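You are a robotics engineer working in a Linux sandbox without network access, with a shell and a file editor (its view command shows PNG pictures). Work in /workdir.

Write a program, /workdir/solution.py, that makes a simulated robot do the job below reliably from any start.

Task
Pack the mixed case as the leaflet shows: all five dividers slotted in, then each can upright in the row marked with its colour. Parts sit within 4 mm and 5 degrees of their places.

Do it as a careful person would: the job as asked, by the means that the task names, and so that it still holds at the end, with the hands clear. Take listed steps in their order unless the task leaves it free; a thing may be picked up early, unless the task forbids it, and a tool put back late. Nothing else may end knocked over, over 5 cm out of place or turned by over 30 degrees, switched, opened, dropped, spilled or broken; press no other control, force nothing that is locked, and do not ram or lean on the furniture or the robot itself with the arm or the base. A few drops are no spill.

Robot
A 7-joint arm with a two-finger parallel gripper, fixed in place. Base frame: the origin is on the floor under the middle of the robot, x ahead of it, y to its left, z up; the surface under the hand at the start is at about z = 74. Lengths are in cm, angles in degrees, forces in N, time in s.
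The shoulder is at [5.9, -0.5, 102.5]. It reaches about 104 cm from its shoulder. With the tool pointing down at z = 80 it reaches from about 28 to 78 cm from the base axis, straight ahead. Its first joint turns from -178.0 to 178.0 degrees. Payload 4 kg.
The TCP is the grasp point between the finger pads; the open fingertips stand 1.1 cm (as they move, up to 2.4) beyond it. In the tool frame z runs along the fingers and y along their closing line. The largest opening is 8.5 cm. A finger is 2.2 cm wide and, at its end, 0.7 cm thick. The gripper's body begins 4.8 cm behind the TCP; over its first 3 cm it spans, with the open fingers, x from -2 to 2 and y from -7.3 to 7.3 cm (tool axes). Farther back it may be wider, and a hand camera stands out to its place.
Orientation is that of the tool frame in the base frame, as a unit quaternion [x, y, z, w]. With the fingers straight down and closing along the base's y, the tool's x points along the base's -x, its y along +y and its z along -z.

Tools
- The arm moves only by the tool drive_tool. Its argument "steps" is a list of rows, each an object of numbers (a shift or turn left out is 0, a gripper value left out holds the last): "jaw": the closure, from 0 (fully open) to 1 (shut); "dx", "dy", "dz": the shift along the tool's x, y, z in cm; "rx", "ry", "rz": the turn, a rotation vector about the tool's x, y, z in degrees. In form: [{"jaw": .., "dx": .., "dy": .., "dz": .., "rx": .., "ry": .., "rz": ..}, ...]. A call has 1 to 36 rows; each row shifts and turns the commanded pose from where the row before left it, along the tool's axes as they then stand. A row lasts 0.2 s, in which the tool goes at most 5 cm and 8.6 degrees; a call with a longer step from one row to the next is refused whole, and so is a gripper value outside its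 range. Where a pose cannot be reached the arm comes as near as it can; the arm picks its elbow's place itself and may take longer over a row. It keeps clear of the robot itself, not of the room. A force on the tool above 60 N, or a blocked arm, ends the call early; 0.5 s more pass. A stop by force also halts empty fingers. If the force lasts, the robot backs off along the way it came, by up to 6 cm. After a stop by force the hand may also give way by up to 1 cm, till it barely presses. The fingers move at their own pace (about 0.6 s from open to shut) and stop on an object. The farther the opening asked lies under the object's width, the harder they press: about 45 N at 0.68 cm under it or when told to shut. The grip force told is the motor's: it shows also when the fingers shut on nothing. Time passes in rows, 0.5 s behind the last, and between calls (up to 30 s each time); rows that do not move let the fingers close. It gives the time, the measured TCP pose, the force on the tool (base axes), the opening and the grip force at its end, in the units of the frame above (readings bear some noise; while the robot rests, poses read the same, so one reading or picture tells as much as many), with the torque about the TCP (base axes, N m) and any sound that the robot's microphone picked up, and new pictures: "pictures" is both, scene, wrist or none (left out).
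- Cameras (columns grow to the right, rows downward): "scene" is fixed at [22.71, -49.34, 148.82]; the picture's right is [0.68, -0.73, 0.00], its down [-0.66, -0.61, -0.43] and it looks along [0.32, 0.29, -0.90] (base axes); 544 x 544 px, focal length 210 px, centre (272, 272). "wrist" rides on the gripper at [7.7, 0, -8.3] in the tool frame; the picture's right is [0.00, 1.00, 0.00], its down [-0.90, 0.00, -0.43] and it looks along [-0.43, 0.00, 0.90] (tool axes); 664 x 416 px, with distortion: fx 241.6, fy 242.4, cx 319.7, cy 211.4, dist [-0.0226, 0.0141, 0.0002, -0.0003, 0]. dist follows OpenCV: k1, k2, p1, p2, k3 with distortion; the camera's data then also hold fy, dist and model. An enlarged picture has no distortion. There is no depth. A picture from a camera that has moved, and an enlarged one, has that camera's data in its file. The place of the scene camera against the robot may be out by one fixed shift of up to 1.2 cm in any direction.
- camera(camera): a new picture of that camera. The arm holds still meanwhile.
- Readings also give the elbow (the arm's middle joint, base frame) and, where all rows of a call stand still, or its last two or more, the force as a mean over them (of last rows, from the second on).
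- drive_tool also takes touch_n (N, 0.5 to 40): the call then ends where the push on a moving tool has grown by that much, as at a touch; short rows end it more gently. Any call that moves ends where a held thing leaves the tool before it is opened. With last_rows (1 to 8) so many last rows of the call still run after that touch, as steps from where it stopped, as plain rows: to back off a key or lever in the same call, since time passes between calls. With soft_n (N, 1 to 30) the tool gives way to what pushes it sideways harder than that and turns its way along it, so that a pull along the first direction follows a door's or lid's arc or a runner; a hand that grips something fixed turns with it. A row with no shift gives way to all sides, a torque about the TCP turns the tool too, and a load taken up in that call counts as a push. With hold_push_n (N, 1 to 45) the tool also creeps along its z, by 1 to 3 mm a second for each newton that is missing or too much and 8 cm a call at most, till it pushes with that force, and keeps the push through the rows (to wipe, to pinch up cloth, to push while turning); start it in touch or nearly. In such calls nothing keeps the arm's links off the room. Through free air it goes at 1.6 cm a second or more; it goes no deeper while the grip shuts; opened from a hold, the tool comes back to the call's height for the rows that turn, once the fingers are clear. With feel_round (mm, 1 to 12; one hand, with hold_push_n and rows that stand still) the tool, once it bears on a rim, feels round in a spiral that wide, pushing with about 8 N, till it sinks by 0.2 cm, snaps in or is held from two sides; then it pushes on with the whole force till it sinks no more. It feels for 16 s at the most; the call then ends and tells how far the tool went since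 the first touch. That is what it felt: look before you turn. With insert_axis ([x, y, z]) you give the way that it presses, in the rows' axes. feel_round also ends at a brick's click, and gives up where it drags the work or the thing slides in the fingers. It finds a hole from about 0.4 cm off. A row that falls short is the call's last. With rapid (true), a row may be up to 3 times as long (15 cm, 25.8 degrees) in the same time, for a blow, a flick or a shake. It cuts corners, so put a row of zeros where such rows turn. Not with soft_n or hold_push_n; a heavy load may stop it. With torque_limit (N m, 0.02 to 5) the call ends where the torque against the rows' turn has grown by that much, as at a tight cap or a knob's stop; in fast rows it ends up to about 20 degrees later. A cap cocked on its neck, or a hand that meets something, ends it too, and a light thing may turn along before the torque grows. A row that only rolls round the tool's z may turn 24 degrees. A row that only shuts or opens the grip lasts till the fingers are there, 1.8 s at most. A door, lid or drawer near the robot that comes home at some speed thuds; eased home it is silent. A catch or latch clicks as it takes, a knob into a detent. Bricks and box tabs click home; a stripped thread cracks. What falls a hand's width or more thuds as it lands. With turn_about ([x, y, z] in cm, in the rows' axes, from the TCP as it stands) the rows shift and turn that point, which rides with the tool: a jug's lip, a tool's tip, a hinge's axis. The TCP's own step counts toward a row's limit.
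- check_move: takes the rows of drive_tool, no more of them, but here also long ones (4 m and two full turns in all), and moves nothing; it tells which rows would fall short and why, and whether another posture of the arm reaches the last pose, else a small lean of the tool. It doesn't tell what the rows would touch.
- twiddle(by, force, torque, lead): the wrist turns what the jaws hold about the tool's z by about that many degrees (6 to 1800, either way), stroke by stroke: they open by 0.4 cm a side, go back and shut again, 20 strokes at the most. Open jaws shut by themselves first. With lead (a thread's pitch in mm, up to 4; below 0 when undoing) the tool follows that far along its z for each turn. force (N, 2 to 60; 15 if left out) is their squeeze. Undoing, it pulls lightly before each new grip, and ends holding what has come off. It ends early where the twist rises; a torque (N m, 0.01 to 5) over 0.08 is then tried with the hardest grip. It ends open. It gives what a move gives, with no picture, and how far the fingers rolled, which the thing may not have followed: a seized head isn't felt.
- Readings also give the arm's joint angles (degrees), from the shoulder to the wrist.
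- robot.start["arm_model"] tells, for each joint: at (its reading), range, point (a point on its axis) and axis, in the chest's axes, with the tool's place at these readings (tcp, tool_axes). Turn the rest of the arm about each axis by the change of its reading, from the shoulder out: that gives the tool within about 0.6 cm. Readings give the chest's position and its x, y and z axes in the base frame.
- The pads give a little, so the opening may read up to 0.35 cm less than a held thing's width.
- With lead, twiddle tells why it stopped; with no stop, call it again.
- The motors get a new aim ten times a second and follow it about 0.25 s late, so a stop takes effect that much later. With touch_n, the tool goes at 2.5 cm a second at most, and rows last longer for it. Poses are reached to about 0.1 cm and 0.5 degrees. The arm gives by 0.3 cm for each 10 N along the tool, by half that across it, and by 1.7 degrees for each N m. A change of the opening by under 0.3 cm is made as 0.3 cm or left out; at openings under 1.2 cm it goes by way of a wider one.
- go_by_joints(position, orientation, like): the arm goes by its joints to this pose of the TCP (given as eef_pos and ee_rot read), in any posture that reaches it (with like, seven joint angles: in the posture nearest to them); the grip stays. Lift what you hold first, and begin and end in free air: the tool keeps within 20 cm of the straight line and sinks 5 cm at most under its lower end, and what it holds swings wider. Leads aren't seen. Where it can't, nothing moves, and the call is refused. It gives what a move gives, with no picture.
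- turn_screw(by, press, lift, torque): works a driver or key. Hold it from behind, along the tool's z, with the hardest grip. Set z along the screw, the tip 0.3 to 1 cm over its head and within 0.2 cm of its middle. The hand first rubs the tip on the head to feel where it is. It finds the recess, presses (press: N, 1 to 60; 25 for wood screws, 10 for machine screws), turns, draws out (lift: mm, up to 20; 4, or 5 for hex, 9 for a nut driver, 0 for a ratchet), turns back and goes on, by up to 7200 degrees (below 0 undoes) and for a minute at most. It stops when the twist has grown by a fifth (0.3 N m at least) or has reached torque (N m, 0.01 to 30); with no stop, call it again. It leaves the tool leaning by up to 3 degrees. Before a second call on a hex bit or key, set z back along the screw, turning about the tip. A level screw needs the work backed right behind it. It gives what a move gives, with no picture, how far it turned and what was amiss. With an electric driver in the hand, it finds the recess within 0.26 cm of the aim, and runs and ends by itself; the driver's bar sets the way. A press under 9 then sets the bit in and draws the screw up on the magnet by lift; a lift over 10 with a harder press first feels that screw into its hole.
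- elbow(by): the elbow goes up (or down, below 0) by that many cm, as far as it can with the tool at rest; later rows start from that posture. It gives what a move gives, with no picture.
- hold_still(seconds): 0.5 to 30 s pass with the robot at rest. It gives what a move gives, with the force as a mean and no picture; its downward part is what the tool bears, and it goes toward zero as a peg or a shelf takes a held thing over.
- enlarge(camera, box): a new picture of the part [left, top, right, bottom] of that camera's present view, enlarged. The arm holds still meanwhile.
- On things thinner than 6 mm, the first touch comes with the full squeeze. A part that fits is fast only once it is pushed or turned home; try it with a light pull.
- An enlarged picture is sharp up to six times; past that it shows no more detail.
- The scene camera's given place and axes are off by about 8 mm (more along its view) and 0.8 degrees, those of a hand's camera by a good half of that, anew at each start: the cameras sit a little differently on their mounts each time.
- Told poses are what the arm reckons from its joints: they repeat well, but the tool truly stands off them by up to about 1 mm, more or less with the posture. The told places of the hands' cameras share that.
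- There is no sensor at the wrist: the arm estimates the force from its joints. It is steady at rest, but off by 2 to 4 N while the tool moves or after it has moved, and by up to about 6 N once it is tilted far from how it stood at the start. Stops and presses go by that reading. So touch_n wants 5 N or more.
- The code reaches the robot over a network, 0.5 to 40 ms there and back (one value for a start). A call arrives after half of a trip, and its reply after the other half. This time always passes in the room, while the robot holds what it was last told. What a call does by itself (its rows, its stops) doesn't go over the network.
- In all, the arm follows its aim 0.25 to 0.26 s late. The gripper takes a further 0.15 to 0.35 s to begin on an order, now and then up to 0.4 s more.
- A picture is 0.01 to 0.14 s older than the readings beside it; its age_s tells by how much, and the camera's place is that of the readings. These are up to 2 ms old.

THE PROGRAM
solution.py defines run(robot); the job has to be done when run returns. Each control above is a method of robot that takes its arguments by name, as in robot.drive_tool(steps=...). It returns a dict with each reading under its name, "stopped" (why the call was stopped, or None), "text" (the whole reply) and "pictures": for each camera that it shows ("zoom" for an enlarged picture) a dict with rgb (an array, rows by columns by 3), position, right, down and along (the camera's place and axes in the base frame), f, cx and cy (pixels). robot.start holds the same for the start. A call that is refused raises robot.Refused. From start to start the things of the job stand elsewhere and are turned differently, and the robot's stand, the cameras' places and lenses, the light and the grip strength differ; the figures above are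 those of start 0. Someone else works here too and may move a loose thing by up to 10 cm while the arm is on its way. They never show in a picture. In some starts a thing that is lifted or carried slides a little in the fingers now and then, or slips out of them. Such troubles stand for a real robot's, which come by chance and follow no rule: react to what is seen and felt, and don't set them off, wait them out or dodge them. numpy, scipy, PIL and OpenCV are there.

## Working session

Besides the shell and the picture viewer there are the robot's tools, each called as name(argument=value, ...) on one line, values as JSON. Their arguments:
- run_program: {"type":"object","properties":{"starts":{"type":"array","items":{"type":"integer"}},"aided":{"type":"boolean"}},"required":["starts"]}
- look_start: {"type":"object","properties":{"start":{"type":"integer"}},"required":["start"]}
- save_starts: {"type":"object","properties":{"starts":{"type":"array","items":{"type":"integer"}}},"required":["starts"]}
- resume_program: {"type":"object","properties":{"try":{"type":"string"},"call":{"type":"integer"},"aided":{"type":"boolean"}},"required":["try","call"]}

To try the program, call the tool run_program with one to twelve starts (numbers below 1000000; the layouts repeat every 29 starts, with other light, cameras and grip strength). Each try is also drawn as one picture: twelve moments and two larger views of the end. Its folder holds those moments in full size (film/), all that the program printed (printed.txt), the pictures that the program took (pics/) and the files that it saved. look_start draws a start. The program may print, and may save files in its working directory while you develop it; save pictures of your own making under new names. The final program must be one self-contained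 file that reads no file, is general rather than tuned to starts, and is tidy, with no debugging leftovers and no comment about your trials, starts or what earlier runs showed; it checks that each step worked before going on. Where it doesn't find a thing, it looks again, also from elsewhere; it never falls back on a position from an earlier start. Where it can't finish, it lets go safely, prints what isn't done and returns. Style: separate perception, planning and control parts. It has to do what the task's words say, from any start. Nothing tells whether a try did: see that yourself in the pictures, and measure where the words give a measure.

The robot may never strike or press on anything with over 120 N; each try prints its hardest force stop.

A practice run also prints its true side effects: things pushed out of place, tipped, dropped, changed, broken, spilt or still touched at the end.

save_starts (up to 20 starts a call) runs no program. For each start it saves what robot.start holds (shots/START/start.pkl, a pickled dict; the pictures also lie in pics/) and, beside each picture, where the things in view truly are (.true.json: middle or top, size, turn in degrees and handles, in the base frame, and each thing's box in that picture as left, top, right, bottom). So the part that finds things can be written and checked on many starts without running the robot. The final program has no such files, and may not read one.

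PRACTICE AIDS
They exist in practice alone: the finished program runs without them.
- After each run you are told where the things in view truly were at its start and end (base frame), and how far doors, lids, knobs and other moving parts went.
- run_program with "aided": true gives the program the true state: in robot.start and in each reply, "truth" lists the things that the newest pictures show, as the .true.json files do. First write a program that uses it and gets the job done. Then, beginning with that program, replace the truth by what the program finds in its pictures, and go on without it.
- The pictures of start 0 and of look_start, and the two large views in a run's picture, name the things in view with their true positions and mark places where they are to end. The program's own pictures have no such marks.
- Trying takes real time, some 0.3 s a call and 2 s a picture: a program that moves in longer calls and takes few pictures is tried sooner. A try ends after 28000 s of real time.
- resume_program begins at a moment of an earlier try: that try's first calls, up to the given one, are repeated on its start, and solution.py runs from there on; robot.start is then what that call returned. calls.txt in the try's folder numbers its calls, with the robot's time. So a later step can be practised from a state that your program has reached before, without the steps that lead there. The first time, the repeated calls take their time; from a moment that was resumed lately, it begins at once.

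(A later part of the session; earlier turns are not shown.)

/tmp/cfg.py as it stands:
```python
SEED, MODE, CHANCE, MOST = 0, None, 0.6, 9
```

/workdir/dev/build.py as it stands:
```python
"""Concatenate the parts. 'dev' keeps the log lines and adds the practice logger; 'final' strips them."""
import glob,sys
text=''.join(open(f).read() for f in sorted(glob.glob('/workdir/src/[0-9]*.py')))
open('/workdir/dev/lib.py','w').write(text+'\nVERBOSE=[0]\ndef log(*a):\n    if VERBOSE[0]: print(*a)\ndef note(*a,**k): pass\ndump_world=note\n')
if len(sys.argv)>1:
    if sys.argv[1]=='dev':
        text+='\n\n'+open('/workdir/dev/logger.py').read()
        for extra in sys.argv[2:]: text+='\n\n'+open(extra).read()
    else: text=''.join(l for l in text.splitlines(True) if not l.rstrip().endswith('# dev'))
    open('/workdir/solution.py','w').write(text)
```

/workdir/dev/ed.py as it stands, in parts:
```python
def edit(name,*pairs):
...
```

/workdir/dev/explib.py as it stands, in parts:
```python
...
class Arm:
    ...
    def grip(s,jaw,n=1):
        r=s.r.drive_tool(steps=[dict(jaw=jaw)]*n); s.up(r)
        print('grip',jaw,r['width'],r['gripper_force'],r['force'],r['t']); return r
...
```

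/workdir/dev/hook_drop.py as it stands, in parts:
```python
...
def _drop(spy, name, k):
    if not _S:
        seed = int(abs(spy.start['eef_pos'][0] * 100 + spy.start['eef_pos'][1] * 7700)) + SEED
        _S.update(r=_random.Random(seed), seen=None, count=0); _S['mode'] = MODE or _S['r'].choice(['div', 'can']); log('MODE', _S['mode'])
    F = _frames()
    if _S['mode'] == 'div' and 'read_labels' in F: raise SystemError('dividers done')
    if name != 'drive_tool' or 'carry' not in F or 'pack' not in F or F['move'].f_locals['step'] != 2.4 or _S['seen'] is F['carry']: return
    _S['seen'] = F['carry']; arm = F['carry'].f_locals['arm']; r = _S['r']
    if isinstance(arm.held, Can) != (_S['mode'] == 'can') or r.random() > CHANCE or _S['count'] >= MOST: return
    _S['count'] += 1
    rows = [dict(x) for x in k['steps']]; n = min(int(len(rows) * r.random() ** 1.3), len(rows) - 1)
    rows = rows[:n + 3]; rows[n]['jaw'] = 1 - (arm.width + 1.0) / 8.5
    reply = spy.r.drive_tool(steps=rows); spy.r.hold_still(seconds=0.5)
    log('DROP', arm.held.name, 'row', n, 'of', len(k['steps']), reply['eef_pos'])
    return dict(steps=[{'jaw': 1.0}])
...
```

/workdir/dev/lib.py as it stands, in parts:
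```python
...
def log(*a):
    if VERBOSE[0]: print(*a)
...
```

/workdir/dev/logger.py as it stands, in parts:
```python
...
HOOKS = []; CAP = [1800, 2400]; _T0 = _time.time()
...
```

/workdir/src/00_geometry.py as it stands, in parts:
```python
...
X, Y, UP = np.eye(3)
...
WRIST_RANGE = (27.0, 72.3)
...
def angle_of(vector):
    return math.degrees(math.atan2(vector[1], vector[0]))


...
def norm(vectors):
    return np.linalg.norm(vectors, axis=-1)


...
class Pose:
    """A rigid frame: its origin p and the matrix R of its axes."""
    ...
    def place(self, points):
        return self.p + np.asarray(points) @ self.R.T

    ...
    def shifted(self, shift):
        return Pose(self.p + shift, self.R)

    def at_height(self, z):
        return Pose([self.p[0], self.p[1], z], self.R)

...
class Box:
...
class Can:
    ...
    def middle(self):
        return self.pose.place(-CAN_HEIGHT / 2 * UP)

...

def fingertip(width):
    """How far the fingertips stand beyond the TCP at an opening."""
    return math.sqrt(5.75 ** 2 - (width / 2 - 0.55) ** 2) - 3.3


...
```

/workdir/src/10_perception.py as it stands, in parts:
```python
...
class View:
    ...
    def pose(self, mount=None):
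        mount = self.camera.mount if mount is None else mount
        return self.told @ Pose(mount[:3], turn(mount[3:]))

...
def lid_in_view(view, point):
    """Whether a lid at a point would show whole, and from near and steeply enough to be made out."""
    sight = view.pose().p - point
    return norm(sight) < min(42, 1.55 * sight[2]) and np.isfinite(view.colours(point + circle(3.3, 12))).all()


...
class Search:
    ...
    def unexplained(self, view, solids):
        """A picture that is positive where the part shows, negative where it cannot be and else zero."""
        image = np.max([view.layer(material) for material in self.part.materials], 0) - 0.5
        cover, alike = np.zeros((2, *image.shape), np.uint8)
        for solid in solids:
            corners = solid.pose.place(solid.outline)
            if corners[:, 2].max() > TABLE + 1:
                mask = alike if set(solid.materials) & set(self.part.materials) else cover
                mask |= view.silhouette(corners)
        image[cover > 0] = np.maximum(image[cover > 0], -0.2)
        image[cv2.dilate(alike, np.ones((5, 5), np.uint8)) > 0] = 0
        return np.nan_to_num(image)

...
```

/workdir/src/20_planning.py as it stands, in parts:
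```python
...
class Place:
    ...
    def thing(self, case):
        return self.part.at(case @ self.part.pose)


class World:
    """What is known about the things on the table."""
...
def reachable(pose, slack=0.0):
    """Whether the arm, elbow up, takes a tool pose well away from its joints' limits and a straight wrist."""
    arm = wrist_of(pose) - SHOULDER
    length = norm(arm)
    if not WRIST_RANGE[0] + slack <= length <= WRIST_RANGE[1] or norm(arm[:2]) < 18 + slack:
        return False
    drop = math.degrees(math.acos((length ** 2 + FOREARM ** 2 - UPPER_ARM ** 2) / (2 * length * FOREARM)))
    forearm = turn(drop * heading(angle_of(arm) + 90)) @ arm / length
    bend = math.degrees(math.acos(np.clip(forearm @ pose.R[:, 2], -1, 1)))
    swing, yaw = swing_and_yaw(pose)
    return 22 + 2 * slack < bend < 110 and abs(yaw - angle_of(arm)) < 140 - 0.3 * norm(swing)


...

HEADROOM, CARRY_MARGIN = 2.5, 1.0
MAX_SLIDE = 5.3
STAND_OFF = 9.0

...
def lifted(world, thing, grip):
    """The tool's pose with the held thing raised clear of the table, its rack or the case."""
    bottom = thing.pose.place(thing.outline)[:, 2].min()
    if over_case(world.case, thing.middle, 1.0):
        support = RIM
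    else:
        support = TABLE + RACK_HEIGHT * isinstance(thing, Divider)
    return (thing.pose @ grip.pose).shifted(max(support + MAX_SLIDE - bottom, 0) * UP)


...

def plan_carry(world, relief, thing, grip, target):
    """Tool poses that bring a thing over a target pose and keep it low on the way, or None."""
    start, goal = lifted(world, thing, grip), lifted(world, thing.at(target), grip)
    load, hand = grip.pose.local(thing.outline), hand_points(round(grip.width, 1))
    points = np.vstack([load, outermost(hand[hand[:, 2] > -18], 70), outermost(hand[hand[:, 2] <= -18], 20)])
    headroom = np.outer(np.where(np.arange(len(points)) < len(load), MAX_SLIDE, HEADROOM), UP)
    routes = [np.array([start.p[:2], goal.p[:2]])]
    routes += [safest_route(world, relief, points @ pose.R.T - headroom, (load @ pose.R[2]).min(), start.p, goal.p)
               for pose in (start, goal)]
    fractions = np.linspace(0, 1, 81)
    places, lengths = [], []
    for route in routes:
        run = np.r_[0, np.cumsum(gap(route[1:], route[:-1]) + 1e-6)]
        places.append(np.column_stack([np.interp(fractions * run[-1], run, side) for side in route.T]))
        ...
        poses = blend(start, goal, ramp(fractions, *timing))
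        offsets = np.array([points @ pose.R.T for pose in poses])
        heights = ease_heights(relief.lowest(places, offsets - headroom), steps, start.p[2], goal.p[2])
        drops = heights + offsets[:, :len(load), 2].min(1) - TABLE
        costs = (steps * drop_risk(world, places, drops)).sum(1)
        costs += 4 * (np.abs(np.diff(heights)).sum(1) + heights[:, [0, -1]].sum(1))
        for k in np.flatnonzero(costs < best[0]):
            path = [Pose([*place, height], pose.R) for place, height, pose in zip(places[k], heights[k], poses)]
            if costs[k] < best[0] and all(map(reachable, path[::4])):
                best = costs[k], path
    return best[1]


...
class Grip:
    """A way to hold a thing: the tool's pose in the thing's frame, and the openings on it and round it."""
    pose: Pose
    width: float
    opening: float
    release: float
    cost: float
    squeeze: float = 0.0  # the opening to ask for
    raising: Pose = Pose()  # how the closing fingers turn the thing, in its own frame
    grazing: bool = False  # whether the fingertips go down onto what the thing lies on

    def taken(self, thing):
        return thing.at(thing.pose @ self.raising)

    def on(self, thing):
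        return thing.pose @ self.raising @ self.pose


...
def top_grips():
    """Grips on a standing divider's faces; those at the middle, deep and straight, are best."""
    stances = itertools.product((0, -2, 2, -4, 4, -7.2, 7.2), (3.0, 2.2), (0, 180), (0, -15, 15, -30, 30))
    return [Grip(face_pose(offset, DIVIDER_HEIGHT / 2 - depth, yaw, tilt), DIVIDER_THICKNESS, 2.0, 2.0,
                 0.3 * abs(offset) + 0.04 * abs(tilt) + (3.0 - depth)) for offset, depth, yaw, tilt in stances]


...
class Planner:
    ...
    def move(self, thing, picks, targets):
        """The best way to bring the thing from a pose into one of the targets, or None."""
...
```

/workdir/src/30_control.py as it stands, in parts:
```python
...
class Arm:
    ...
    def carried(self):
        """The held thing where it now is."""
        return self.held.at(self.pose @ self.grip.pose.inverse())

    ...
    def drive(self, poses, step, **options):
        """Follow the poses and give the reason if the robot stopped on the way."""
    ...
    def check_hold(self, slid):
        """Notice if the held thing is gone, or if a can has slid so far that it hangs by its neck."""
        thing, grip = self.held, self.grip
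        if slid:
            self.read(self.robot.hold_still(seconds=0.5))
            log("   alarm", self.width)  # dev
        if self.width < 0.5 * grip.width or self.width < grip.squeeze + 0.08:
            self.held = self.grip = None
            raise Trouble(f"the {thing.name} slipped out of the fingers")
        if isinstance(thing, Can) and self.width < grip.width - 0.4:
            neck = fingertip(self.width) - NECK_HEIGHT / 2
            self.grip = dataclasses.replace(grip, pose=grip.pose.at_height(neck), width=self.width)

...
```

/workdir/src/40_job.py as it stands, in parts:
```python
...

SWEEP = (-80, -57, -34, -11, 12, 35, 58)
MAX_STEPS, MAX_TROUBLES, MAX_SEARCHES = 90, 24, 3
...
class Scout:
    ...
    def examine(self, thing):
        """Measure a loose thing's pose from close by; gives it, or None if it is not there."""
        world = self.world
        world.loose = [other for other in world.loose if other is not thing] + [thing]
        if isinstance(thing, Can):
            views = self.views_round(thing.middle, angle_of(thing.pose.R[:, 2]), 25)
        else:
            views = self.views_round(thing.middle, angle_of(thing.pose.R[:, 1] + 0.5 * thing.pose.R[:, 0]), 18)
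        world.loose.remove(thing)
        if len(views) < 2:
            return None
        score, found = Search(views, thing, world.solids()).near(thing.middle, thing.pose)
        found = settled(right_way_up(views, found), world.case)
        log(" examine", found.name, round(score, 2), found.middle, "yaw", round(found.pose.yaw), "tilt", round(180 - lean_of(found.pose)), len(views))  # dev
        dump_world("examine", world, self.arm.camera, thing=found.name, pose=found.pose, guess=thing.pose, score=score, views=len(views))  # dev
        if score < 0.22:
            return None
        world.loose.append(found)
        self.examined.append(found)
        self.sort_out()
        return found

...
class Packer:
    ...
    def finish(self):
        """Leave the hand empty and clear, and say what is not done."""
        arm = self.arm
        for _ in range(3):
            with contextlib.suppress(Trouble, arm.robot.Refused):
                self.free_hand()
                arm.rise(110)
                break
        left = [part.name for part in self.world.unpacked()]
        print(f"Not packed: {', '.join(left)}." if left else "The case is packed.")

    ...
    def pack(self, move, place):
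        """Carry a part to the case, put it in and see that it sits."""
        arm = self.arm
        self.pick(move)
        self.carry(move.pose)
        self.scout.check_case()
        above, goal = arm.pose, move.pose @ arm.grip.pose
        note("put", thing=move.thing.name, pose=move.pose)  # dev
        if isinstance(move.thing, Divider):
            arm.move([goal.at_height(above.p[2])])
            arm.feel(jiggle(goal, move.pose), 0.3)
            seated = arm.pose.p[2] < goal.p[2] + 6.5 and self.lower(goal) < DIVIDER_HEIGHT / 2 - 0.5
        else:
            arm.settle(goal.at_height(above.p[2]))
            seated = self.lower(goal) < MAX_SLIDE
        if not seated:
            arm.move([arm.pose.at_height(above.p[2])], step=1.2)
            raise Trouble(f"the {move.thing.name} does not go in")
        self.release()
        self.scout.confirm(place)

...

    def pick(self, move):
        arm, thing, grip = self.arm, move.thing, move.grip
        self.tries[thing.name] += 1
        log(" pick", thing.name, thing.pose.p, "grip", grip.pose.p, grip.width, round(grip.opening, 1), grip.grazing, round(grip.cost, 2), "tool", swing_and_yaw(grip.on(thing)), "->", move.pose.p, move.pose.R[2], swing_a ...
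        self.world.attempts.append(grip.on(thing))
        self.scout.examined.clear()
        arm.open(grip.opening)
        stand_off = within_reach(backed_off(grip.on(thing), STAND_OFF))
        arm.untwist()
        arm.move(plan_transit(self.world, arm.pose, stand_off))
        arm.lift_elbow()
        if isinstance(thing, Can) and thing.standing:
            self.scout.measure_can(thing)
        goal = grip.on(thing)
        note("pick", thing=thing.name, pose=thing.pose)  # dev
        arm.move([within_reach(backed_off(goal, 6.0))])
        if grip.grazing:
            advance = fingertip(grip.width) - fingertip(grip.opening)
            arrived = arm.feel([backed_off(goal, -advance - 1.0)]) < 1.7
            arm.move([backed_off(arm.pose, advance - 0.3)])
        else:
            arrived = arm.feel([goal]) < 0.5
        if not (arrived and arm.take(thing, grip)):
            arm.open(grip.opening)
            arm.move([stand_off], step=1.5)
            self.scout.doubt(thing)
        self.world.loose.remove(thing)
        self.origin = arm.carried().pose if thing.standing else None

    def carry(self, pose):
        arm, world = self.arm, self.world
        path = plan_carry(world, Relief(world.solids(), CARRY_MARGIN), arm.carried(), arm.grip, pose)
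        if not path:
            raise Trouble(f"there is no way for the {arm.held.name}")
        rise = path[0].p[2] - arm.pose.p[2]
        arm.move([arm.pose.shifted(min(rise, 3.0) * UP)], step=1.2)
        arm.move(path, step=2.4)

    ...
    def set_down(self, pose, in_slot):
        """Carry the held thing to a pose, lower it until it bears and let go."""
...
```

View /tmp/m.png

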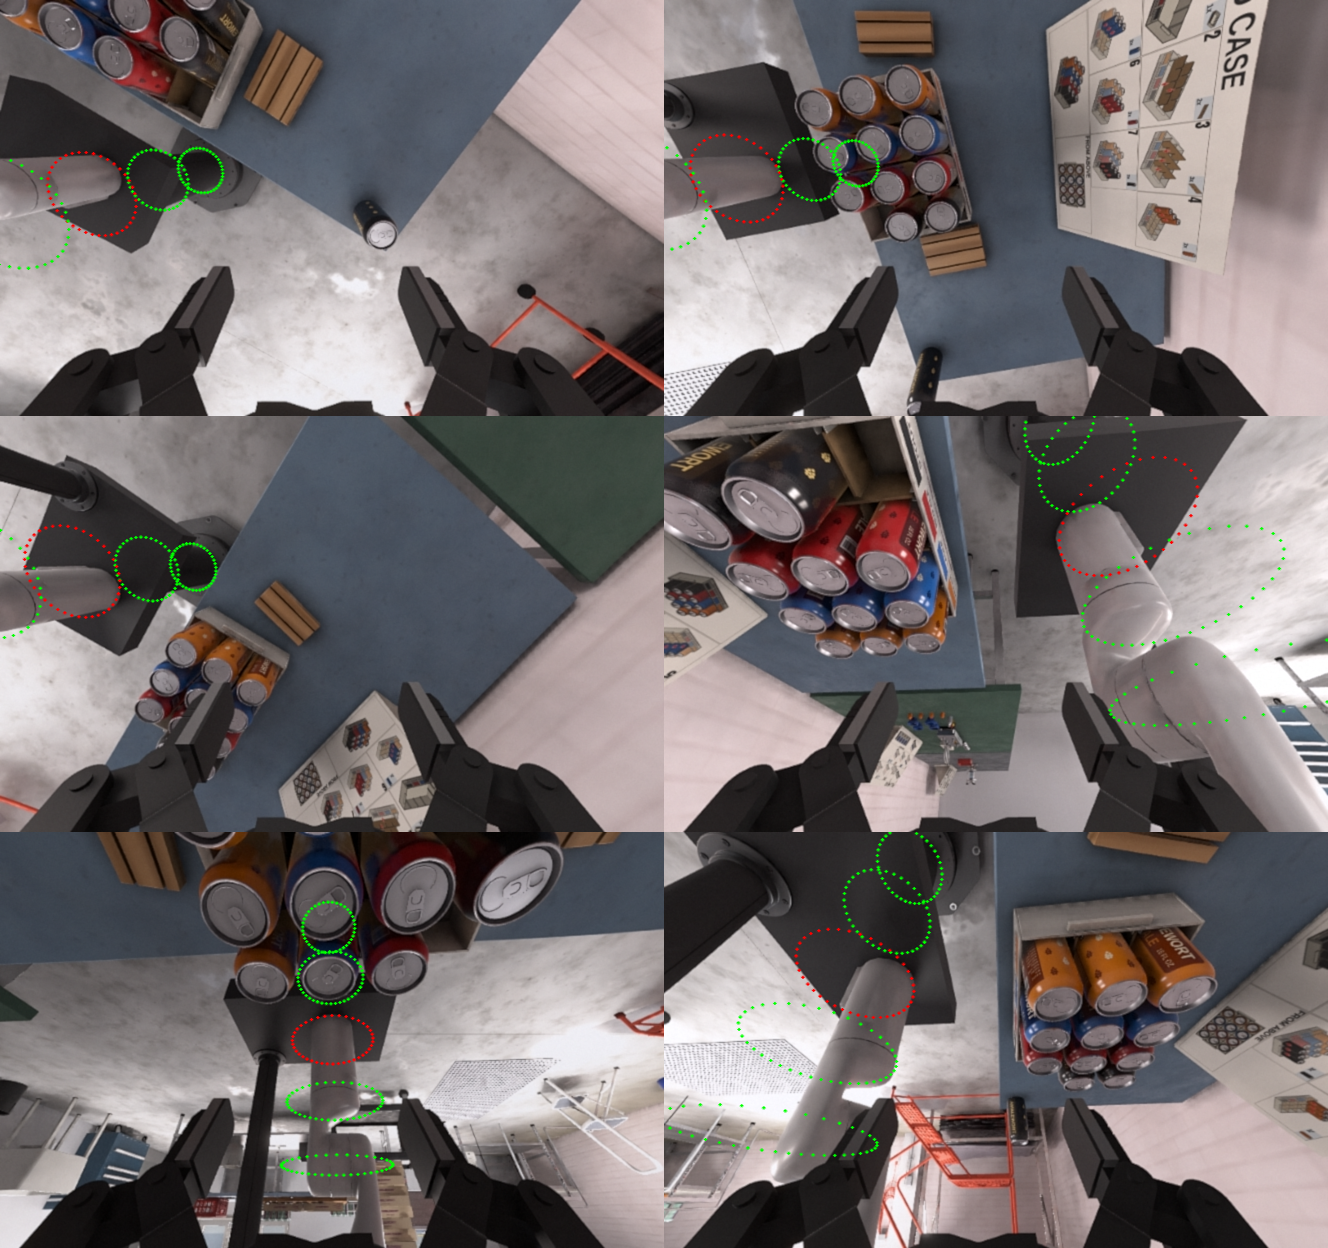

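```bash
cd /workdir; python3 - <<'EOF'
import sys; sys.path.insert(0,'dev')
from ed import edit
edit('10_perception.py',('norm(sight) < min(42, 1.55 * sight[2])','norm(sight) < min(37, 1.55 * sight[2])'))
edit('00_geometry.py',('''def fingertip(width):''','''ROBOT_STAND = Box(Pose([-5, -2, 58]), [22, 26, 18], ("black",))


def fingertip(width):'''))
edit('10_perception.py',('''        for solid in solids:
            corners = solid.pose.place(solid.outline)
            if corners''','''        for solid in solids + [ROBOT_STAND]:
            corners = solid.pose.place(solid.outline)
            if corners'''))
edit('20_planning.py',
('''    if not WRIST_RANGE[0] + slack <= length <= WRIST_RANGE[1] or''','''    if not WRIST_RANGE[0] + slack <= length <= WRIST_RANGE[1] - min(slack, 0) / 2 or'''),
('''    return 22 + 2 * slack < bend < 110 and abs(yaw - angle_of(arm)) < 140 - 0.3 * norm(swing)''',
 '''    return 22 + 2 * slack < bend < 110 - min(slack, 0) and abs(yaw - angle_of(arm)) < 140 - 0.3 * norm(swing) - min(slack, 0)'''),
('''HEADROOM, CARRY_MARGIN = 2.5, 1.0
MAX_SLIDE = 5.3
''','''HEADROOM, CARRY_MARGIN = 2.5, 1.0
MAX_SLIDE = 5.5
'''),
('max(support + MAX_SLIDE - bottom, 0)','max(support + grip.slide - bottom, 0)'),
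('def plan_carry(world, relief, thing, grip, target):','def plan_carry(world, relief, thing, grip, target, slack=0.0):'),
('< len(load), MAX_SLIDE, HEADROOM)','< len(load), grip.slide, HEADROOM)'),
('all(map(reachable, path[::4]))','all(reachable(pose, slack) for pose in path[::4])'),
('''    raising: Pose = Pose()  #''','''    slide: float = MAX_SLIDE  # the room to leave under the thing in case it slides
    raising: Pose = Pose()  #'''),
('''0.3 * abs(offset) + 0.04 * abs(tilt) + (3.0 - depth)) for offset''','''0.3 * abs(offset) + 0.04 * abs(tilt) + (3.0 - depth), slide=3.6)
            for offset'''),
)
edit('30_control.py',('pose=grip.pose.at_height(neck), width=self.width)','pose=grip.pose.at_height(neck), width=self.width, slide=HEADROOM)'))
edit('40_job.py',
('        if score < 0.22:','        if score < 0.26 or found.middle[0] < TABLE_NEAR:'),
('SWEEP = (','TABLE_NEAR = 22.0\nSWEEP = ('),
('''        arm = self.arm
        self.pick(move)
        self.carry(move.pose)
''','''        arm = self.arm
        if not self.pick(move):
            return
        self.carry(move.pose)
'''),
('''        self.pick(move)
        self.set_down(''','''        if self.pick(move):
            self.set_down('''),
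('''    def pick(self, move):
''','''    def pick(self, move):
        """Take a thing and lift it clear; tells whether it still sits well enough in the fingers to go on."""
'''),
('''if thing.standing else None

''','''if thing.standing else None
        arm.drive([lifted(self.world, arm.carried(), arm.grip)], 1.2)
        log("   NECK") if arm.grip.width != grip.width else None  # dev
        return arm.grip.width == grip.width or not thing.standing

'''),
('arm.carried(), arm.grip, pose)\n','arm.carried(), arm.grip, pose, slack=-1.5)\n'),
('''        rise = path[0].p[2] - arm.pose.p[2]
        arm.move([arm.pose.shifted(min(rise, 3.0) * UP)], step=1.2)
''',''),
)
EOF
grep -n "MAX_SLIDE" src/*; cat > dev/hook_black.py <<'EOF'
# ---- practice only: black cans first ----
_add = World.add_cells
def _add_reversed(self, labels):
    _add(self, labels); self.places[5:] = self.places[:4:-1]
World.add_cells = _add_reversed
EOF
sed -i "s/ or F\['move'\].f_locals\['step'\] != 2.4//" dev/hook_drop.py; grep -n "carry" dev/hook_drop.py
```

```text
src/20_planning.py:211:MAX_SLIDE = 5.5
src/20_planning.py:357:    slide: float = MAX_SLIDE  # the room to leave under the thing in case it slides
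src/40_job.py:380:            seated = self.lower(goal) < MAX_SLIDE
src/40_job.py:460:        if self.lower(goal) > MAX_SLIDE:
15:    if name != 'drive_tool' or 'carry' not in F or 'pack' not in F or _S['seen'] is F['carry']: return
16:    _S['seen'] = F['carry']; arm = F['carry'].f_locals['arm']; r = _S['r']
```

```bash
cd /workdir; cat > dev/hook_drop.py <<'EOF'
# ---- forced drops (practice only) ----
import random as _random
CAP[:] = [1500, 2100]
_S = {}
def _frames():
    f = _sys._getframe(); out = {}
    while f: out.setdefault(f.f_code.co_name, f); f = f.f_back
    return out
def _drop(spy, name, k):
    if not _S:
        seed = int(abs(spy.start['eef_pos'][0] * 100 + spy.start['eef_pos'][1] * 7700)) + SEED
        _S.update(r=_random.Random(seed), seen=None, count=0); _S['mode'] = MODE or _S['r'].choice(['div', 'can']); log('MODE', _S['mode'])
    F = _frames()
    if _S['mode'] == 'div' and 'read_labels' in F: raise SystemError('dividers done')
    if 'fill' in F and sum(p.done for p in F['fill'].f_locals['world'].places) >= 5 + CANS: raise SystemError('cans done')
    if name != 'drive_tool' or 'carry' not in F or 'pack' not in F or _S['seen'] is F['carry']: return
    _S['seen'] = F['carry']; arm = F['carry'].f_locals['arm']; r = _S['r']
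    if isinstance(arm.held, Can) != (_S['mode'] == 'can') or r.random() > CHANCE or _S['count'] >= MOST: return
    _S['count'] += 1
    rows = [dict(x) for x in k['steps']]; n = min(int(len(rows) * r.random() ** POWER), len(rows) - 1)
    rows = rows[:n + 3]; rows[n]['jaw'] = 1 - (arm.width + 1.0) / 8.5
    reply = spy.r.drive_tool(steps=rows); spy.r.hold_still(seconds=0.5)
    log('DROP', arm.held.name, 'row', n, 'of', len(k['steps']), reply['eef_pos'])
    return dict(steps=[{'jaw': 1.0}])
HOOKS.append(_drop)
EOF
echo "SEED, MODE, CHANCE, MOST, CANS, POWER = 1, None, 0.6, 5, 5, 1.8" > /tmp/cfg.py; python3 dev/build.py dev /tmp/cfg.py dev/hook_drop.py dev/hook_black.py; python3 -c "
import sys; sys.path.insert(0,'.'); import solution"; python3 dev/t24.py 020_start46
```

```text
020_start46|24s|294|21/25 h11|22/28 h11|20/25 h11|13/21 h11|28/39 h11|51/71 h21|47/75 h21|14/47 h13|14/45 h13|29/37 h21|27/47 h21|21/41 h13|23/42 h13|21/41 h13|14/49 h13|16/32 h13|RE|L12 13/54 h13
```

run_program(starts=[30,31,35,37,38,39,40,41,45,48], aided=true)

```text
start 30: the program ran to its end; ended at 730 s after 429 calls; force stops 0; side effects: none; picture: runs/021_start30/film.png
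truly, at the start (base frame, cm): can case middle [50.1, -6.1, 77.9], turned -172.0 degrees; long divider middle [49.7, 16.2, 78.3], turned -14.0 degrees; long divider middle [48.9, 12.9, 78.3], turned -14.0 degrees; short divider middle [45.5, -22.5, 78.3], turned -1.0 degrees; short divider middle [45.4, -25.9, 78.3], turned -1.0 degrees; short divider middle [45.4, -29.3, 78.3], turned -1.0 degrees; pale ale can middle [34.2, 40.8, 81.8], turned -102.0 degrees; pale ale can middle [44.2, 42.7, 81.8], turned 125.0 degrees; pale ale can middle [58.4, 43.7, 81.8], turned 39.0 degrees; lager can middle [34.9, 30.3, 81.8], turned -117.0 degrees; lager can middle [50.3, 31.5, 81.8], turned -84.0 degrees; lager can middle [71.6, 25.6, 81.8], turned 155.0 degrees; red ale can middle [32.5, -45.0, 81.8], turned 21.0 degrees; red ale can middle [45.8, -37.0, 81.8], turned -112.0 degrees; red ale can middle [67.4, -35.8, 81.8], turned 4.0 degrees; stout can middle [34.7, -56.2, 81.8], turned 164.0 degrees
truly, at the end (base frame, cm): can case middle [50.2, -7.3, 77.9], turned -173.0 degrees; long divider middle [50.6, -10.9, 77.9], turned 6.0 degrees; long divider middle [50.2, -7.3, 76.3], turned 7.0 degrees; short divider middle [45.5, -22.5, 78.3], turned -1.0 degrees; short divider middle [45.4, -25.9, 78.3], turned -1.0 degrees; short divider middle [45.4, -29.3, 78.3], turned -1.0 degrees; pale ale can middle [34.2, 40.8, 81.8], turned -102.0 degrees; pale ale can middle [44.2, 42.7, 81.8], turned 125.0 degrees; pale ale can middle [58.4, 43.7, 81.8], turned 39.0 degrees; lager can middle [34.9, 30.3, 81.8], turned -117.0 degrees; lager can middle [50.3, 31.5, 81.8], turned -84.0 degrees; lager can middle [71.6, 25.6, 81.8], turned 155.0 degrees; red ale can middle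 [32.5, -45.0, 81.8], turned 21.0 degrees; red ale can middle [45.8, -37.0, 81.8], turned -112.0 degrees; red ale can middle [67.4, -35.8, 81.8], turned 4.0 degrees; stout can middle [34.7, -56.2, 81.8], turned 164.0 degrees

start 31: the program ran to its end; ended at 1925 s after 998 calls; force stops 0; side effects: mc stout on the floor; picture: runs/021_start31/film.png
truly, at the start (base frame, cm): can case middle [47.4, -12.0, 77.9], turned -91.0 degrees; long divider middle [57.0, 13.1, 78.3], turned 5.0 degrees; long divider middle [57.3, 9.7, 78.3], turned 5.0 degrees; short divider middle [45.2, -33.1, 78.3], turned -1.0 degrees; short divider middle [45.1, -36.5, 78.3], turned -1.0 degrees; short divider middle [45.1, -39.9, 78.3], turned -1.0 degrees; pale ale can middle [50.9, 35.6, 81.8], turned -105.0 degrees; pale ale can middle [38.0, 35.6, 81.8], turned 60.0 degrees; pale ale can middle [69.8, 24.2, 81.8], turned -95.0 degrees; lager can middle [38.8, 23.6, 81.8], turned -39.0 degrees; lager can middle [58.8, 21.3, 81.8], turned -113.0 degrees; lager can middle [65.4, -12.3, 81.8], turned 155.0 degrees; red ale can middle [39.0, -49.0, 81.8], turned -70.0 degrees; red ale can middle [49.1, -47.5, 81.8], turned -108.0 degrees; red ale can middle [70.0, -24.2, 81.8], turned 151.0 degrees; stout can middle [38.6, -62.8, 81.8], turned 161.0 degrees
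truly, at the end (base frame, cm): can case middle [39.7, -2.7, 77.9], turned -95.0 degrees; long divider middle [36.2, -2.5, 77.9], turned 85.0 degrees; long divider middle [43.3, -3.1, 77.9], turned 85.0 degrees; short divider middle [39.8, -2.8, 77.9], turned -5.0 degrees; short divider middle [39.1, -10.0, 77.9], turned -5.0 degrees; short divider middle [40.4, 4.4, 77.9], turned -5.0 degrees; pale ale can middle [38.0, 35.6, 81.8], turned 60.0 degrees; pale ale can middle [69.8, 24.2, 81.8], turned -95.0 degrees; lager can middle [38.8, 23.6, 81.8], turned -39.0 degrees; lager can middle [58.8, 21.3, 81.8], turned -113.0 degrees; lager can middle [65.5, -12.3, 81.8], turned 155.0 degrees; red ale can middle [39.3, -6.4, 82.2], turned 95.0 degrees; red ale can middle [32.4, -5.7, 82.2], turned -68.0 degrees; red ale can middle [64.9, -31.7, 81.8], turned -177.0 degrees; stout can middle [63.3, -41.5, 77.3], turned 122.0 degrees; stout can middle [52.9, -16.3, 77.3], turned 175.0 degrees

start 35: the program ran to its end; ended at 328 s after 149 calls; force stops 0; side effects: none; picture: runs/021_start35/film.png
truly, at the start (base frame, cm): can case middle [41.8, -2.2, 77.9], turned -92.0 degrees; long divider middle [46.2, 20.9, 78.3], turned 1.0 degrees; long divider middle [46.3, 17.5, 78.3], turned 1.0 degrees; short divider middle [49.8, -25.0, 78.3], turned -2.0 degrees; short divider middle [49.7, -28.4, 78.3], turned -2.0 degrees; short divider middle [49.6, -31.8, 78.3], turned -2.0 degrees; pale ale can middle [35.2, 52.3, 81.8], turned 58.0 degrees; pale ale can middle [36.6, 40.5, 81.8], turned 89.0 degrees; pale ale can middle [58.9, 41.3, 81.8], turned 43.0 degrees; lager can middle [38.2, 29.5, 81.8], turned -107.0 degrees; lager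 can middle [54.1, 31.3, 81.8], turned -83.0 degrees; lager can middle [62.4, 4.3, 81.8], turned 94.0 degrees; red ale can middle [37.3, -43.1, 81.8], turned -80.0 degrees; red ale can middle [60.1, -47.4, 81.8], turned 70.0 degrees; red ale can middle [68.1, -29.9, 81.8], turned -151.0 degrees; stout can middle [37.4, -57.0, 81.8], turned 12.0 degrees
truly, at the end (base frame, cm): can case middle [42.0, -2.3, 77.9], turned -92.0 degrees; long divider middle [38.4, -2.2, 77.9], turned 88.0 degrees; long divider middle [45.6, -2.4, 77.9], turned 88.0 degrees; short divider middle [42.0, -2.3, 77.9], turned -2.0 degrees; short divider middle [41.8, -9.4, 77.9], turned -2.0 degrees; short divider middle [42.2, 4.9, 77.9], turned -2.0 degrees; pale ale can middle [35.2, 52.3, 81.8], turned 58.0 degrees; pale ale can middle [36.6, 40.5, 81.8], turned 89.0 degrees; pale ale can middle [58.9, 41.3, 81.8], turned 43.0 degrees; lager can middle [38.2, 29.5, 81.8], turned -107.0 degrees; lager can middle [54.1, 31.3, 81.8], turned -83.0 degrees; lager can middle [62.4, 4.3, 81.8], turned 94.0 degrees; red ale can middle [37.3, -43.1, 81.8], turned -80.0 degrees; red ale can middle [60.1, -47.4, 81.8], turned 70.0 degrees; red ale can middle [68.1, -29.9, 81.8], turned -151.0 degrees; stout can middle [37.4, -57.0, 81.8], turned 12.0 degrees

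start 37: the program ran to its end; ended at 277 s after 150 calls; force stops 0; side effects: none; picture: runs/021_start37/film.png
truly, at the start (base frame, cm): can case middle [48.4, -2.1, 77.9], turned -83.0 degrees; long divider middle [50.5, 21.9, 78.3], turned 0.0 degrees; long divider middle [50.5, 18.5, 78.3], turned 0.0 degrees; short divider middle [51.0, -23.8, 78.3], turned -11.0 degrees; short divider middle [50.4, -27.1, 78.3], turned -11.0 degrees; short divider middle [49.8, -30.4, 78.3], turned -11.0 degrees; pale ale can middle [39.7, 40.2, 81.8], turned 77.0 degrees; pale ale can middle [50.0, 40.5, 81.8], turned -45.0 degrees; pale ale can middle [62.0, 36.4, 81.8], turned -155.0 degrees; lager can middle [50.4, 53.5, 81.8], turned -120.0 degrees; lager can middle [41.3, 29.6, 81.8], turned -101.0 degrees; lager can middle [67.7, 5.0, 81.8], turned 4.0 degrees; red ale can middle [39.7, -39.7, 81.8], turned -74.0 degrees; red ale can middle [51.5, -42.1, 81.8], turned -120.0 degrees; red ale can middle [66.2, -35.4, 81.8], turned -174.0 degrees; stout can middle [38.6, -59.1, 81.8], turned -174.0 degrees
truly, at the end (base frame, cm): can case middle [48.4, -2.2, 77.9], turned -83.0 degrees; long divider middle [51.9, -1.9, 77.9], turned -83.0 degrees; short divider middle [51.0, -23.8, 78.3], turned -11.0 degrees; short divider middle [50.4, -27.1, 78.3], turned -11.0 degrees; short divider middle [49.8, -30.4, 78.3], turned -11.0 degrees; pale ale can middle [39.7, 40.2, 81.8], turned 77.0 degrees; pale ale can middle [50.0, 40.5, 81.8], turned -45.0 degrees; pale ale can middle [62.0, 36.4, 81.8], turned -155.0 degrees; lager can middle [50.4, 53.5, 81.8], turned -120.0 degrees; lager can middle [41.3, 29.6, 81.8], turned -101.0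 degrees; lager can middle [67.7, 5.0, 81.8], turned 4.0 degrees; red ale can middle [39.7, -39.7, 81.8], turned -74.0 degrees; red ale can middle [51.5, -42.1, 81.8], turned -120.0 degrees; red ale can middle [66.2, -35.4, 81.8], turned -174.0 degrees; stout can middle [38.6, -59.1, 81.8], turned -174.0 degrees; stout can middle [57.2, -54.4, 81.8], turned 98.0 degrees

start 38: the program ran to its end; ended at 245 s after 134 calls; force stops 0; side effects: none; picture: runs/021_start38/film.png
truly, at the start (base frame, cm): can case middle [50.6, -7.0, 77.9], turned -94.0 degrees; long divider middle [46.8, 16.7, 78.3], turned 1.0 degrees; long divider middle [46.9, 13.3, 78.3], turned 1.0 degrees; short divider middle [49.7, -29.5, 78.3], turned -15.0 degrees; short divider middle [48.8, -32.8, 78.3], turned -15.0 degrees; short divider middle [47.9, -36.1, 78.3], turned -15.0 degrees; pale ale can middle [40.5, 47.1, 81.8], turned 109.0 degrees; pale ale can middle [61.6, 39.8, 81.8], turned -62.0 degrees; pale ale can middle [49.6, 36.5, 81.8], turned 103.0 degrees; lager can middle [40.1, 27.1, 81.8], turned 12.0 degrees; lager can middle [52.7, 25.1, 81.8], turned -98.0 degrees; lager can middle [71.6, 19.4, 81.8], turned -169.0 degrees; red ale can middle [37.9, -47.1, 81.8], turned 162.0 degrees; red ale can middle [69.0, -27.5, 81.8], turned 58.0 degrees; red ale can middle [73.1, -44.7, 81.8], turned -57.0 degrees; stout can middle [34.7, -59.2, 81.8], turned -174.0 degrees
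truly, at the end (base frame, cm): can case middle [50.7, -7.1, 77.9], turned -94.0 degrees; long divider middle [46.9, 12.2, 76.9], turned 2.0 degrees; long divider middle [54.3, -7.4, 77.9], turned 86.0 degrees; short divider middle [49.7, -29.5, 78.3], turned -15.0 degrees; short divider middle [48.8, -32.8, 78.3], turned -15.0 degrees; short divider middle [47.9, -36.1, 78.3], turned -15.0 degrees; pale ale can middle [40.5, 47.1, 81.8], turned 109.0 degrees; pale ale can middle [61.6, 39.8, 81.8], turned -62.0 degrees; pale ale can middle [49.6, 36.5, 81.8], turned 103.0 degrees; lager can middle [40.1, 27.1, 81.8], turned 12.0 degrees; lager can middle [52.7, 25.1, 81.8], turned -98.0 degrees; lager can middle [71.6, 19.4, 81.8], turned -169.0 degrees; red ale can middle [37.9, -47.1, 81.8], turned 162.0 degrees; red ale can middle [69.0, -27.5, 81.8], turned 58.0 degrees; red ale can middle [73.1, -44.7, 81.8], turned -57.0 degrees; stout can middle [34.7, -59.2, 81.8], turned -174.0 degrees

start 39: the program ran to its end; ended at 1277 s after 634 calls; force stops 0; side effects: none; picture: runs/021_start39/film.png
truly, at the start (base frame, cm): can case middle [41.0, -2.3, 77.9], turned -89.0 degrees; long divider middle [48.5, 20.7, 78.3], turned -2.0 degrees; long divider middle [48.3, 17.3, 78.3], turned -2.0 degrees; short divider middle [42.1, -22.2, 78.3], turned -4.0 degrees; short divider middle [41.9, -25.6, 78.3], turned -4.0 degrees; short divider middle [41.6, -29.0, 78.3], turned -4.0 degrees; pale ale can middle [29.6, 46.9, 81.8], turned -10.0 degrees; pale ale can middle [47.0, 41.4, 81.8], turned -35.0 degrees; pale ale can middle [70.8, 38.7, 81.8], turned -92.0 degrees; lager can middle [28.6, 31.3, 81.8], turned -48.0 degrees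; lager can middle [39.7, 29.3, 81.8], turned -107.0 degrees; lager can middle [60.7, 29.1, 81.8], turned -109.0 degrees; red ale can middle [29.5, -37.0, 81.8], turned 98.0 degrees; red ale can middle [41.1, -37.6, 81.8], turned -151.0 degrees; red ale can middle [58.9, -26.6, 81.8], turned 4.0 degrees; stout can middle [30.1, -52.4, 81.8], turned -79.0 degrees
truly, at the end (base frame, cm): can case middle [40.9, -2.6, 77.9], turned -89.0 degrees; long divider middle [37.3, -2.7, 77.9], turned -89.0 degrees; long divider middle [44.5, -2.6, 77.9], turned -89.0 degrees; short divider middle [40.9, -2.7, 77.9], turned 1.0 degrees; short divider middle [41.0, -9.9, 77.9], turned 1.0 degrees; short divider middle [40.7, 4.5, 77.9], turned 1.0 degrees; pale ale can middle [29.6, 46.9, 81.8], turned -10.0 degrees; pale ale can middle [70.8, 38.7, 81.8], turned -92.0 degrees; lager can middle [28.6, 31.3, 81.8], turned -48.0 degrees; lager can middle [39.7, 29.3, 81.8], turned -107.0 degrees; lager can middle [33.7, 0.8, 82.2], turned -107.0 degrees; red ale can middle [48.2, -6.1, 82.2], turned 91.0 degrees; red ale can middle [40.9, -6.2, 82.2], turned -174.0 degrees; red ale can middle [33.9, -6.5, 82.2], turned 5.0 degrees; stout can middle [56.1, -49.7, 77.3], turned 113.0 degrees; stout can middle [34.1, -13.6, 82.2], turned 107.0 degrees

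start 40: the program ran to its end; ended at 391 s after 206 calls; force stops 0; side effects: none; picture: runs/021_start40/film.png
truly, at the start (base frame, cm): can case middle [54.8, 0.0, 77.9], turned 0.0 degrees; long divider middle [57.4, 18.6, 78.3], turned -1.0 degrees; long divider middle [57.3, 15.2, 78.3], turned -1.0 degrees; short divider middle [51.6, -23.2, 78.3], turned -25.0 degrees; short divider middle [50.2, -26.3, 78.3], turned -25.0 degrees; short divider middle [48.8, -29.4, 78.3], turned -25.0 degrees; pale ale can middle [43.7, 44.7, 81.8], turned -87.0 degrees; pale ale can middle [54.9, 41.9, 81.8], turned -153.0 degrees; pale ale can middle [68.1, 44.0, 81.8], turned -80.0 degrees; lager can middle [39.7, 34.6, 81.8], turned -132.0 degrees; lager can middle [50.6, 30.6, 81.8], turned -110.0 degrees; lager can middle [68.7, 29.0, 81.8], turned 131.0 degrees; red ale can middle [41.2, -40.9, 81.8], turned -149.0 degrees; red ale can middle [59.0, -43.1, 81.8], turned 26.0 degrees; red ale can middle [68.4, -22.4, 81.8], turned -116.0 degrees; stout can middle [38.7, -52.1, 81.8], turned -103.0 degrees
truly, at the end (base frame, cm): can case middle [54.8, 0.0, 77.9], turned 0.0 degrees; long divider middle [54.9, -3.6, 77.9], turned 0.0 degrees; long divider middle [54.8, 3.6, 81.7], turned -1.0 degrees; short divider middle [51.6, -23.2, 78.3], turned -25.0 degrees; short divider middle [50.2, -26.3, 78.3], turned -25.0 degrees; short divider middle [48.8, -29.4, 78.3], turned -25.0 degrees; pale ale can middle [43.7, 44.7, 81.8], turned -87.0 degrees; pale ale can middle [54.9, 41.9, 81.8], turned -153.0 degrees; pale ale can middle [68.1, 44.0, 81.8], turned -80.0 degrees; lager can middle [39.7, 34.6, 81.8], turned -132.0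 degrees; lager can middle [50.6, 30.6, 81.8], turned -110.0 degrees; lager can middle [68.7, 29.0, 81.8], turned 131.0 degrees; red ale can middle [41.2, -40.9, 81.8], turned -149.0 degrees; red ale can middle [59.0, -43.1, 81.8], turned 26.0 degrees; red ale can middle [68.4, -22.4, 81.8], turned -116.0 degrees; stout can middle [38.7, -52.1, 81.8], turned -103.0 degrees

start 41: the program ran to its end; ended at 1501 s after 751 calls; force stops 0; side effects: none; picture: runs/021_start41/film.png
truly, at the start (base frame, cm): can case middle [46.0, -1.1, 77.9], turned 92.0 degrees; long divider middle [50.5, 21.9, 78.3], turned 0.0 degrees; long divider middle [50.5, 18.5, 78.3], turned 0.0 degrees; short divider middle [52.2, -22.6, 78.3], turned 2.0 degrees; short divider middle [52.4, -26.0, 78.3], turned 2.0 degrees; short divider middle [52.5, -29.4, 78.3], turned 2.0 degrees; pale ale can middle [48.8, 51.8, 81.8], turned 174.0 degrees; pale ale can middle [42.0, 42.3, 81.8], turned -16.0 degrees; pale ale can middle [61.4, 42.2, 81.8], turned 48.0 degrees; lager can middle [39.2, 31.9, 81.8], turned -122.0 degrees; lager can middle [51.8, 29.8, 81.8], turned -95.0 degrees; lager can middle [67.6, 27.5, 81.8], turned -85.0 degrees; red ale can middle [44.9, -37.3, 81.8], turned -88.0 degrees; red ale can middle [72.7, -33.7, 81.8], turned 124.0 degrees; red ale can middle [68.9, -9.5, 81.8], turned -30.0 degrees; stout can middle [38.3, -51.2, 81.8], turned 150.0 degrees
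truly, at the end (base frame, cm): can case middle [45.8, 0.3, 77.9], turned 94.0 degrees; long divider middle [42.2, 0.0, 77.9], turned -86.0 degrees; long divider middle [49.4, 0.5, 77.9], turned -86.0 degrees; short divider middle [45.8, 0.3, 77.9], turned 4.0 degrees; short divider middle [46.3, -6.9, 77.9], turned 4.0 degrees; short divider middle [45.3, 7.5, 77.9], turned 4.0 degrees; pale ale can middle [48.8, 51.8, 81.8], turned 174.0 degrees; pale ale can middle [42.0, 42.3, 81.8], turned -16.0 degrees; pale ale can middle [61.4, 42.2, 81.8], turned 48.0 degrees; lager can middle [39.2, 31.9, 81.8], turned -122.0 degrees; lager can middle [51.8, 29.8, 81.8], turned -95.0 degrees; lager can middle [67.6, 27.5, 81.8], turned -85.0 degrees; red ale can middle [52.8, 4.3, 82.2], turned -38.0 degrees; red ale can middle [38.3, 3.5, 82.2], turned -157.0 degrees; red ale can middle [45.4, 3.9, 82.2], turned -26.0 degrees; stout can middle [38.0, 10.5, 82.2], turned 169.0 degrees

start 45: the program ran to its end; ended at 1243 s after 639 calls; force stops 0; side effects: mc stout on the floor; picture: runs/021_start45/film.png
truly, at the start (base frame, cm): can case middle [35.0, -12.1, 77.9], turned -87.0 degrees; long divider middle [38.4, 11.7, 78.3], turned 0.0 degrees; long divider middle [38.4, 8.3, 78.3], turned 0.0 degrees; short divider middle [44.9, -33.0, 78.3], turned 2.0 degrees; short divider middle [45.0, -36.4, 78.3], turned 2.0 degrees; short divider middle [45.1, -39.8, 78.3], turned 2.0 degrees; pale ale can middle [40.0, 41.1, 81.8], turned -153.0 degrees; pale ale can middle [39.2, 29.5, 81.8], turned 104.0 degrees; pale ale can middle [57.1, 31.1, 81.8], turned 81.0 degrees; lager can middle [29.8, 19.8, 81.8], turned -85.0 degrees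; lager can middle [58.2, -7.6, 81.8], turned 23.0 degrees; lager can middle [52.9, 19.5, 81.8], turned -109.0 degrees; red ale can middle [27.9, -48.3, 81.8], turned -58.0 degrees; red ale can middle [28.5, -66.6, 81.8], turned -92.0 degrees; red ale can middle [54.4, -69.6, 81.8], turned 166.0 degrees; stout can middle [39.4, -49.3, 81.8], turned 29.0 degrees
truly, at the end (base frame, cm): can case middle [35.0, -11.8, 77.9], turned -87.0 degrees; long divider middle [31.4, -12.0, 77.9], turned -87.0 degrees; long divider middle [38.6, -11.6, 77.9], turned -87.0 degrees; short divider middle [35.0, -11.7, 77.9], turned 3.0 degrees; short divider middle [35.4, -19.0, 77.9], turned 3.0 degrees; short divider middle [34.7, -4.5, 77.9], turned 3.0 degrees; pale ale can middle [39.2, 29.5, 81.8], turned 104.0 degrees; pale ale can middle [57.1, 31.1, 81.8], turned 81.0 degrees; lager can middle [29.8, 19.8, 81.8], turned -85.0 degrees; lager can middle [58.2, -7.6, 81.8], turned 23.0 degrees; lager can middle [52.9, 19.5, 81.8], turned -109.0 degrees; red ale can middle [35.2, -15.3, 82.2], turned -52.0 degrees; red ale can middle [27.9, -15.8, 82.2], turned -89.0 degrees; red ale can middle [42.5, -15.0, 82.2], turned 110.0 degrees; stout can middle [35.4, -22.6, 82.2], turned 32.0 degrees; stout can middle [28.3, -22.9, 82.2], turned 153.0 degrees

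start 48: the program ran to its end; ended at 1954 s after 1017 calls; force stops 0; side effects: none; picture: runs/021_start48/film.png
truly, at the start (base frame, cm): can case middle [40.0, -6.2, 77.9], turned -92.0 degrees; long divider middle [40.5, 16.9, 78.3], turned 0.0 degrees; long divider middle [40.5, 13.5, 78.3], turned 0.0 degrees; short divider middle [43.7, -26.9, 78.3], turned 3.0 degrees; short divider middle [43.8, -30.3, 78.3], turned 3.0 degrees; short divider middle [44.0, -33.7, 78.3], turned 3.0 degrees; pale ale can middle [29.5, 44.7, 81.8], turned 100.0 degrees; pale ale can middle [40.2, 39.6, 81.8], turned 158.0 degrees; pale ale can middle [54.5, 39.9, 81.8], turned 72.0 degrees; lager can middle [28.3, 27.3, 81.8], turned 43.0 degrees; lager can middle [45.6, 23.5, 81.8], turned -89.0 degrees; lager can middle [60.2, 27.1, 81.8], turned 157.0 degrees; red ale can middle [30.7, -41.0, 81.8], turned 4.0 degrees; red ale can middle [59.1, -52.2, 81.8], turned -26.0 degrees; red ale can middle [59.9, -41.8, 81.8], turned 13.0 degrees; stout can middle [36.9, -53.0, 81.8], turned -73.0 degrees
truly, at the end (base frame, cm): can case middle [39.3, -7.1, 77.9], turned -92.0 degrees; long divider middle [35.7, -7.0, 77.9], turned 88.0 degrees; long divider middle [43.0, -7.3, 77.9], turned 88.0 degrees; short divider middle [39.3, -7.2, 77.9], turned -2.0 degrees; short divider middle [39.1, -14.4, 77.9], turned -2.0 degrees; short divider middle [39.6, 0.1, 77.9], turned -2.0 degrees; pale ale can middle [29.5, 44.7, 81.8], turned 100.0 degrees; pale ale can middle [40.2, 39.6, 81.8], turned 158.0 degrees; pale ale can middle [54.5, 39.9, 81.8], turned 72.0 degrees; lager can middle [28.3, 27.3, 81.8], turned 43.0 degrees; lager can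 middle [45.6, 23.5, 81.8], turned -89.0 degrees; lager can middle [32.2, -3.2, 82.2], turned 156.0 degrees; red ale can middle [46.5, -10.9, 82.2], turned 2.0 degrees; red ale can middle [39.4, -10.9, 82.2], turned -114.0 degrees; red ale can middle [31.9, -10.5, 82.2], turned 12.0 degrees; stout can middle [47.4, -55.0, 77.3], turned -23.0 degrees
```

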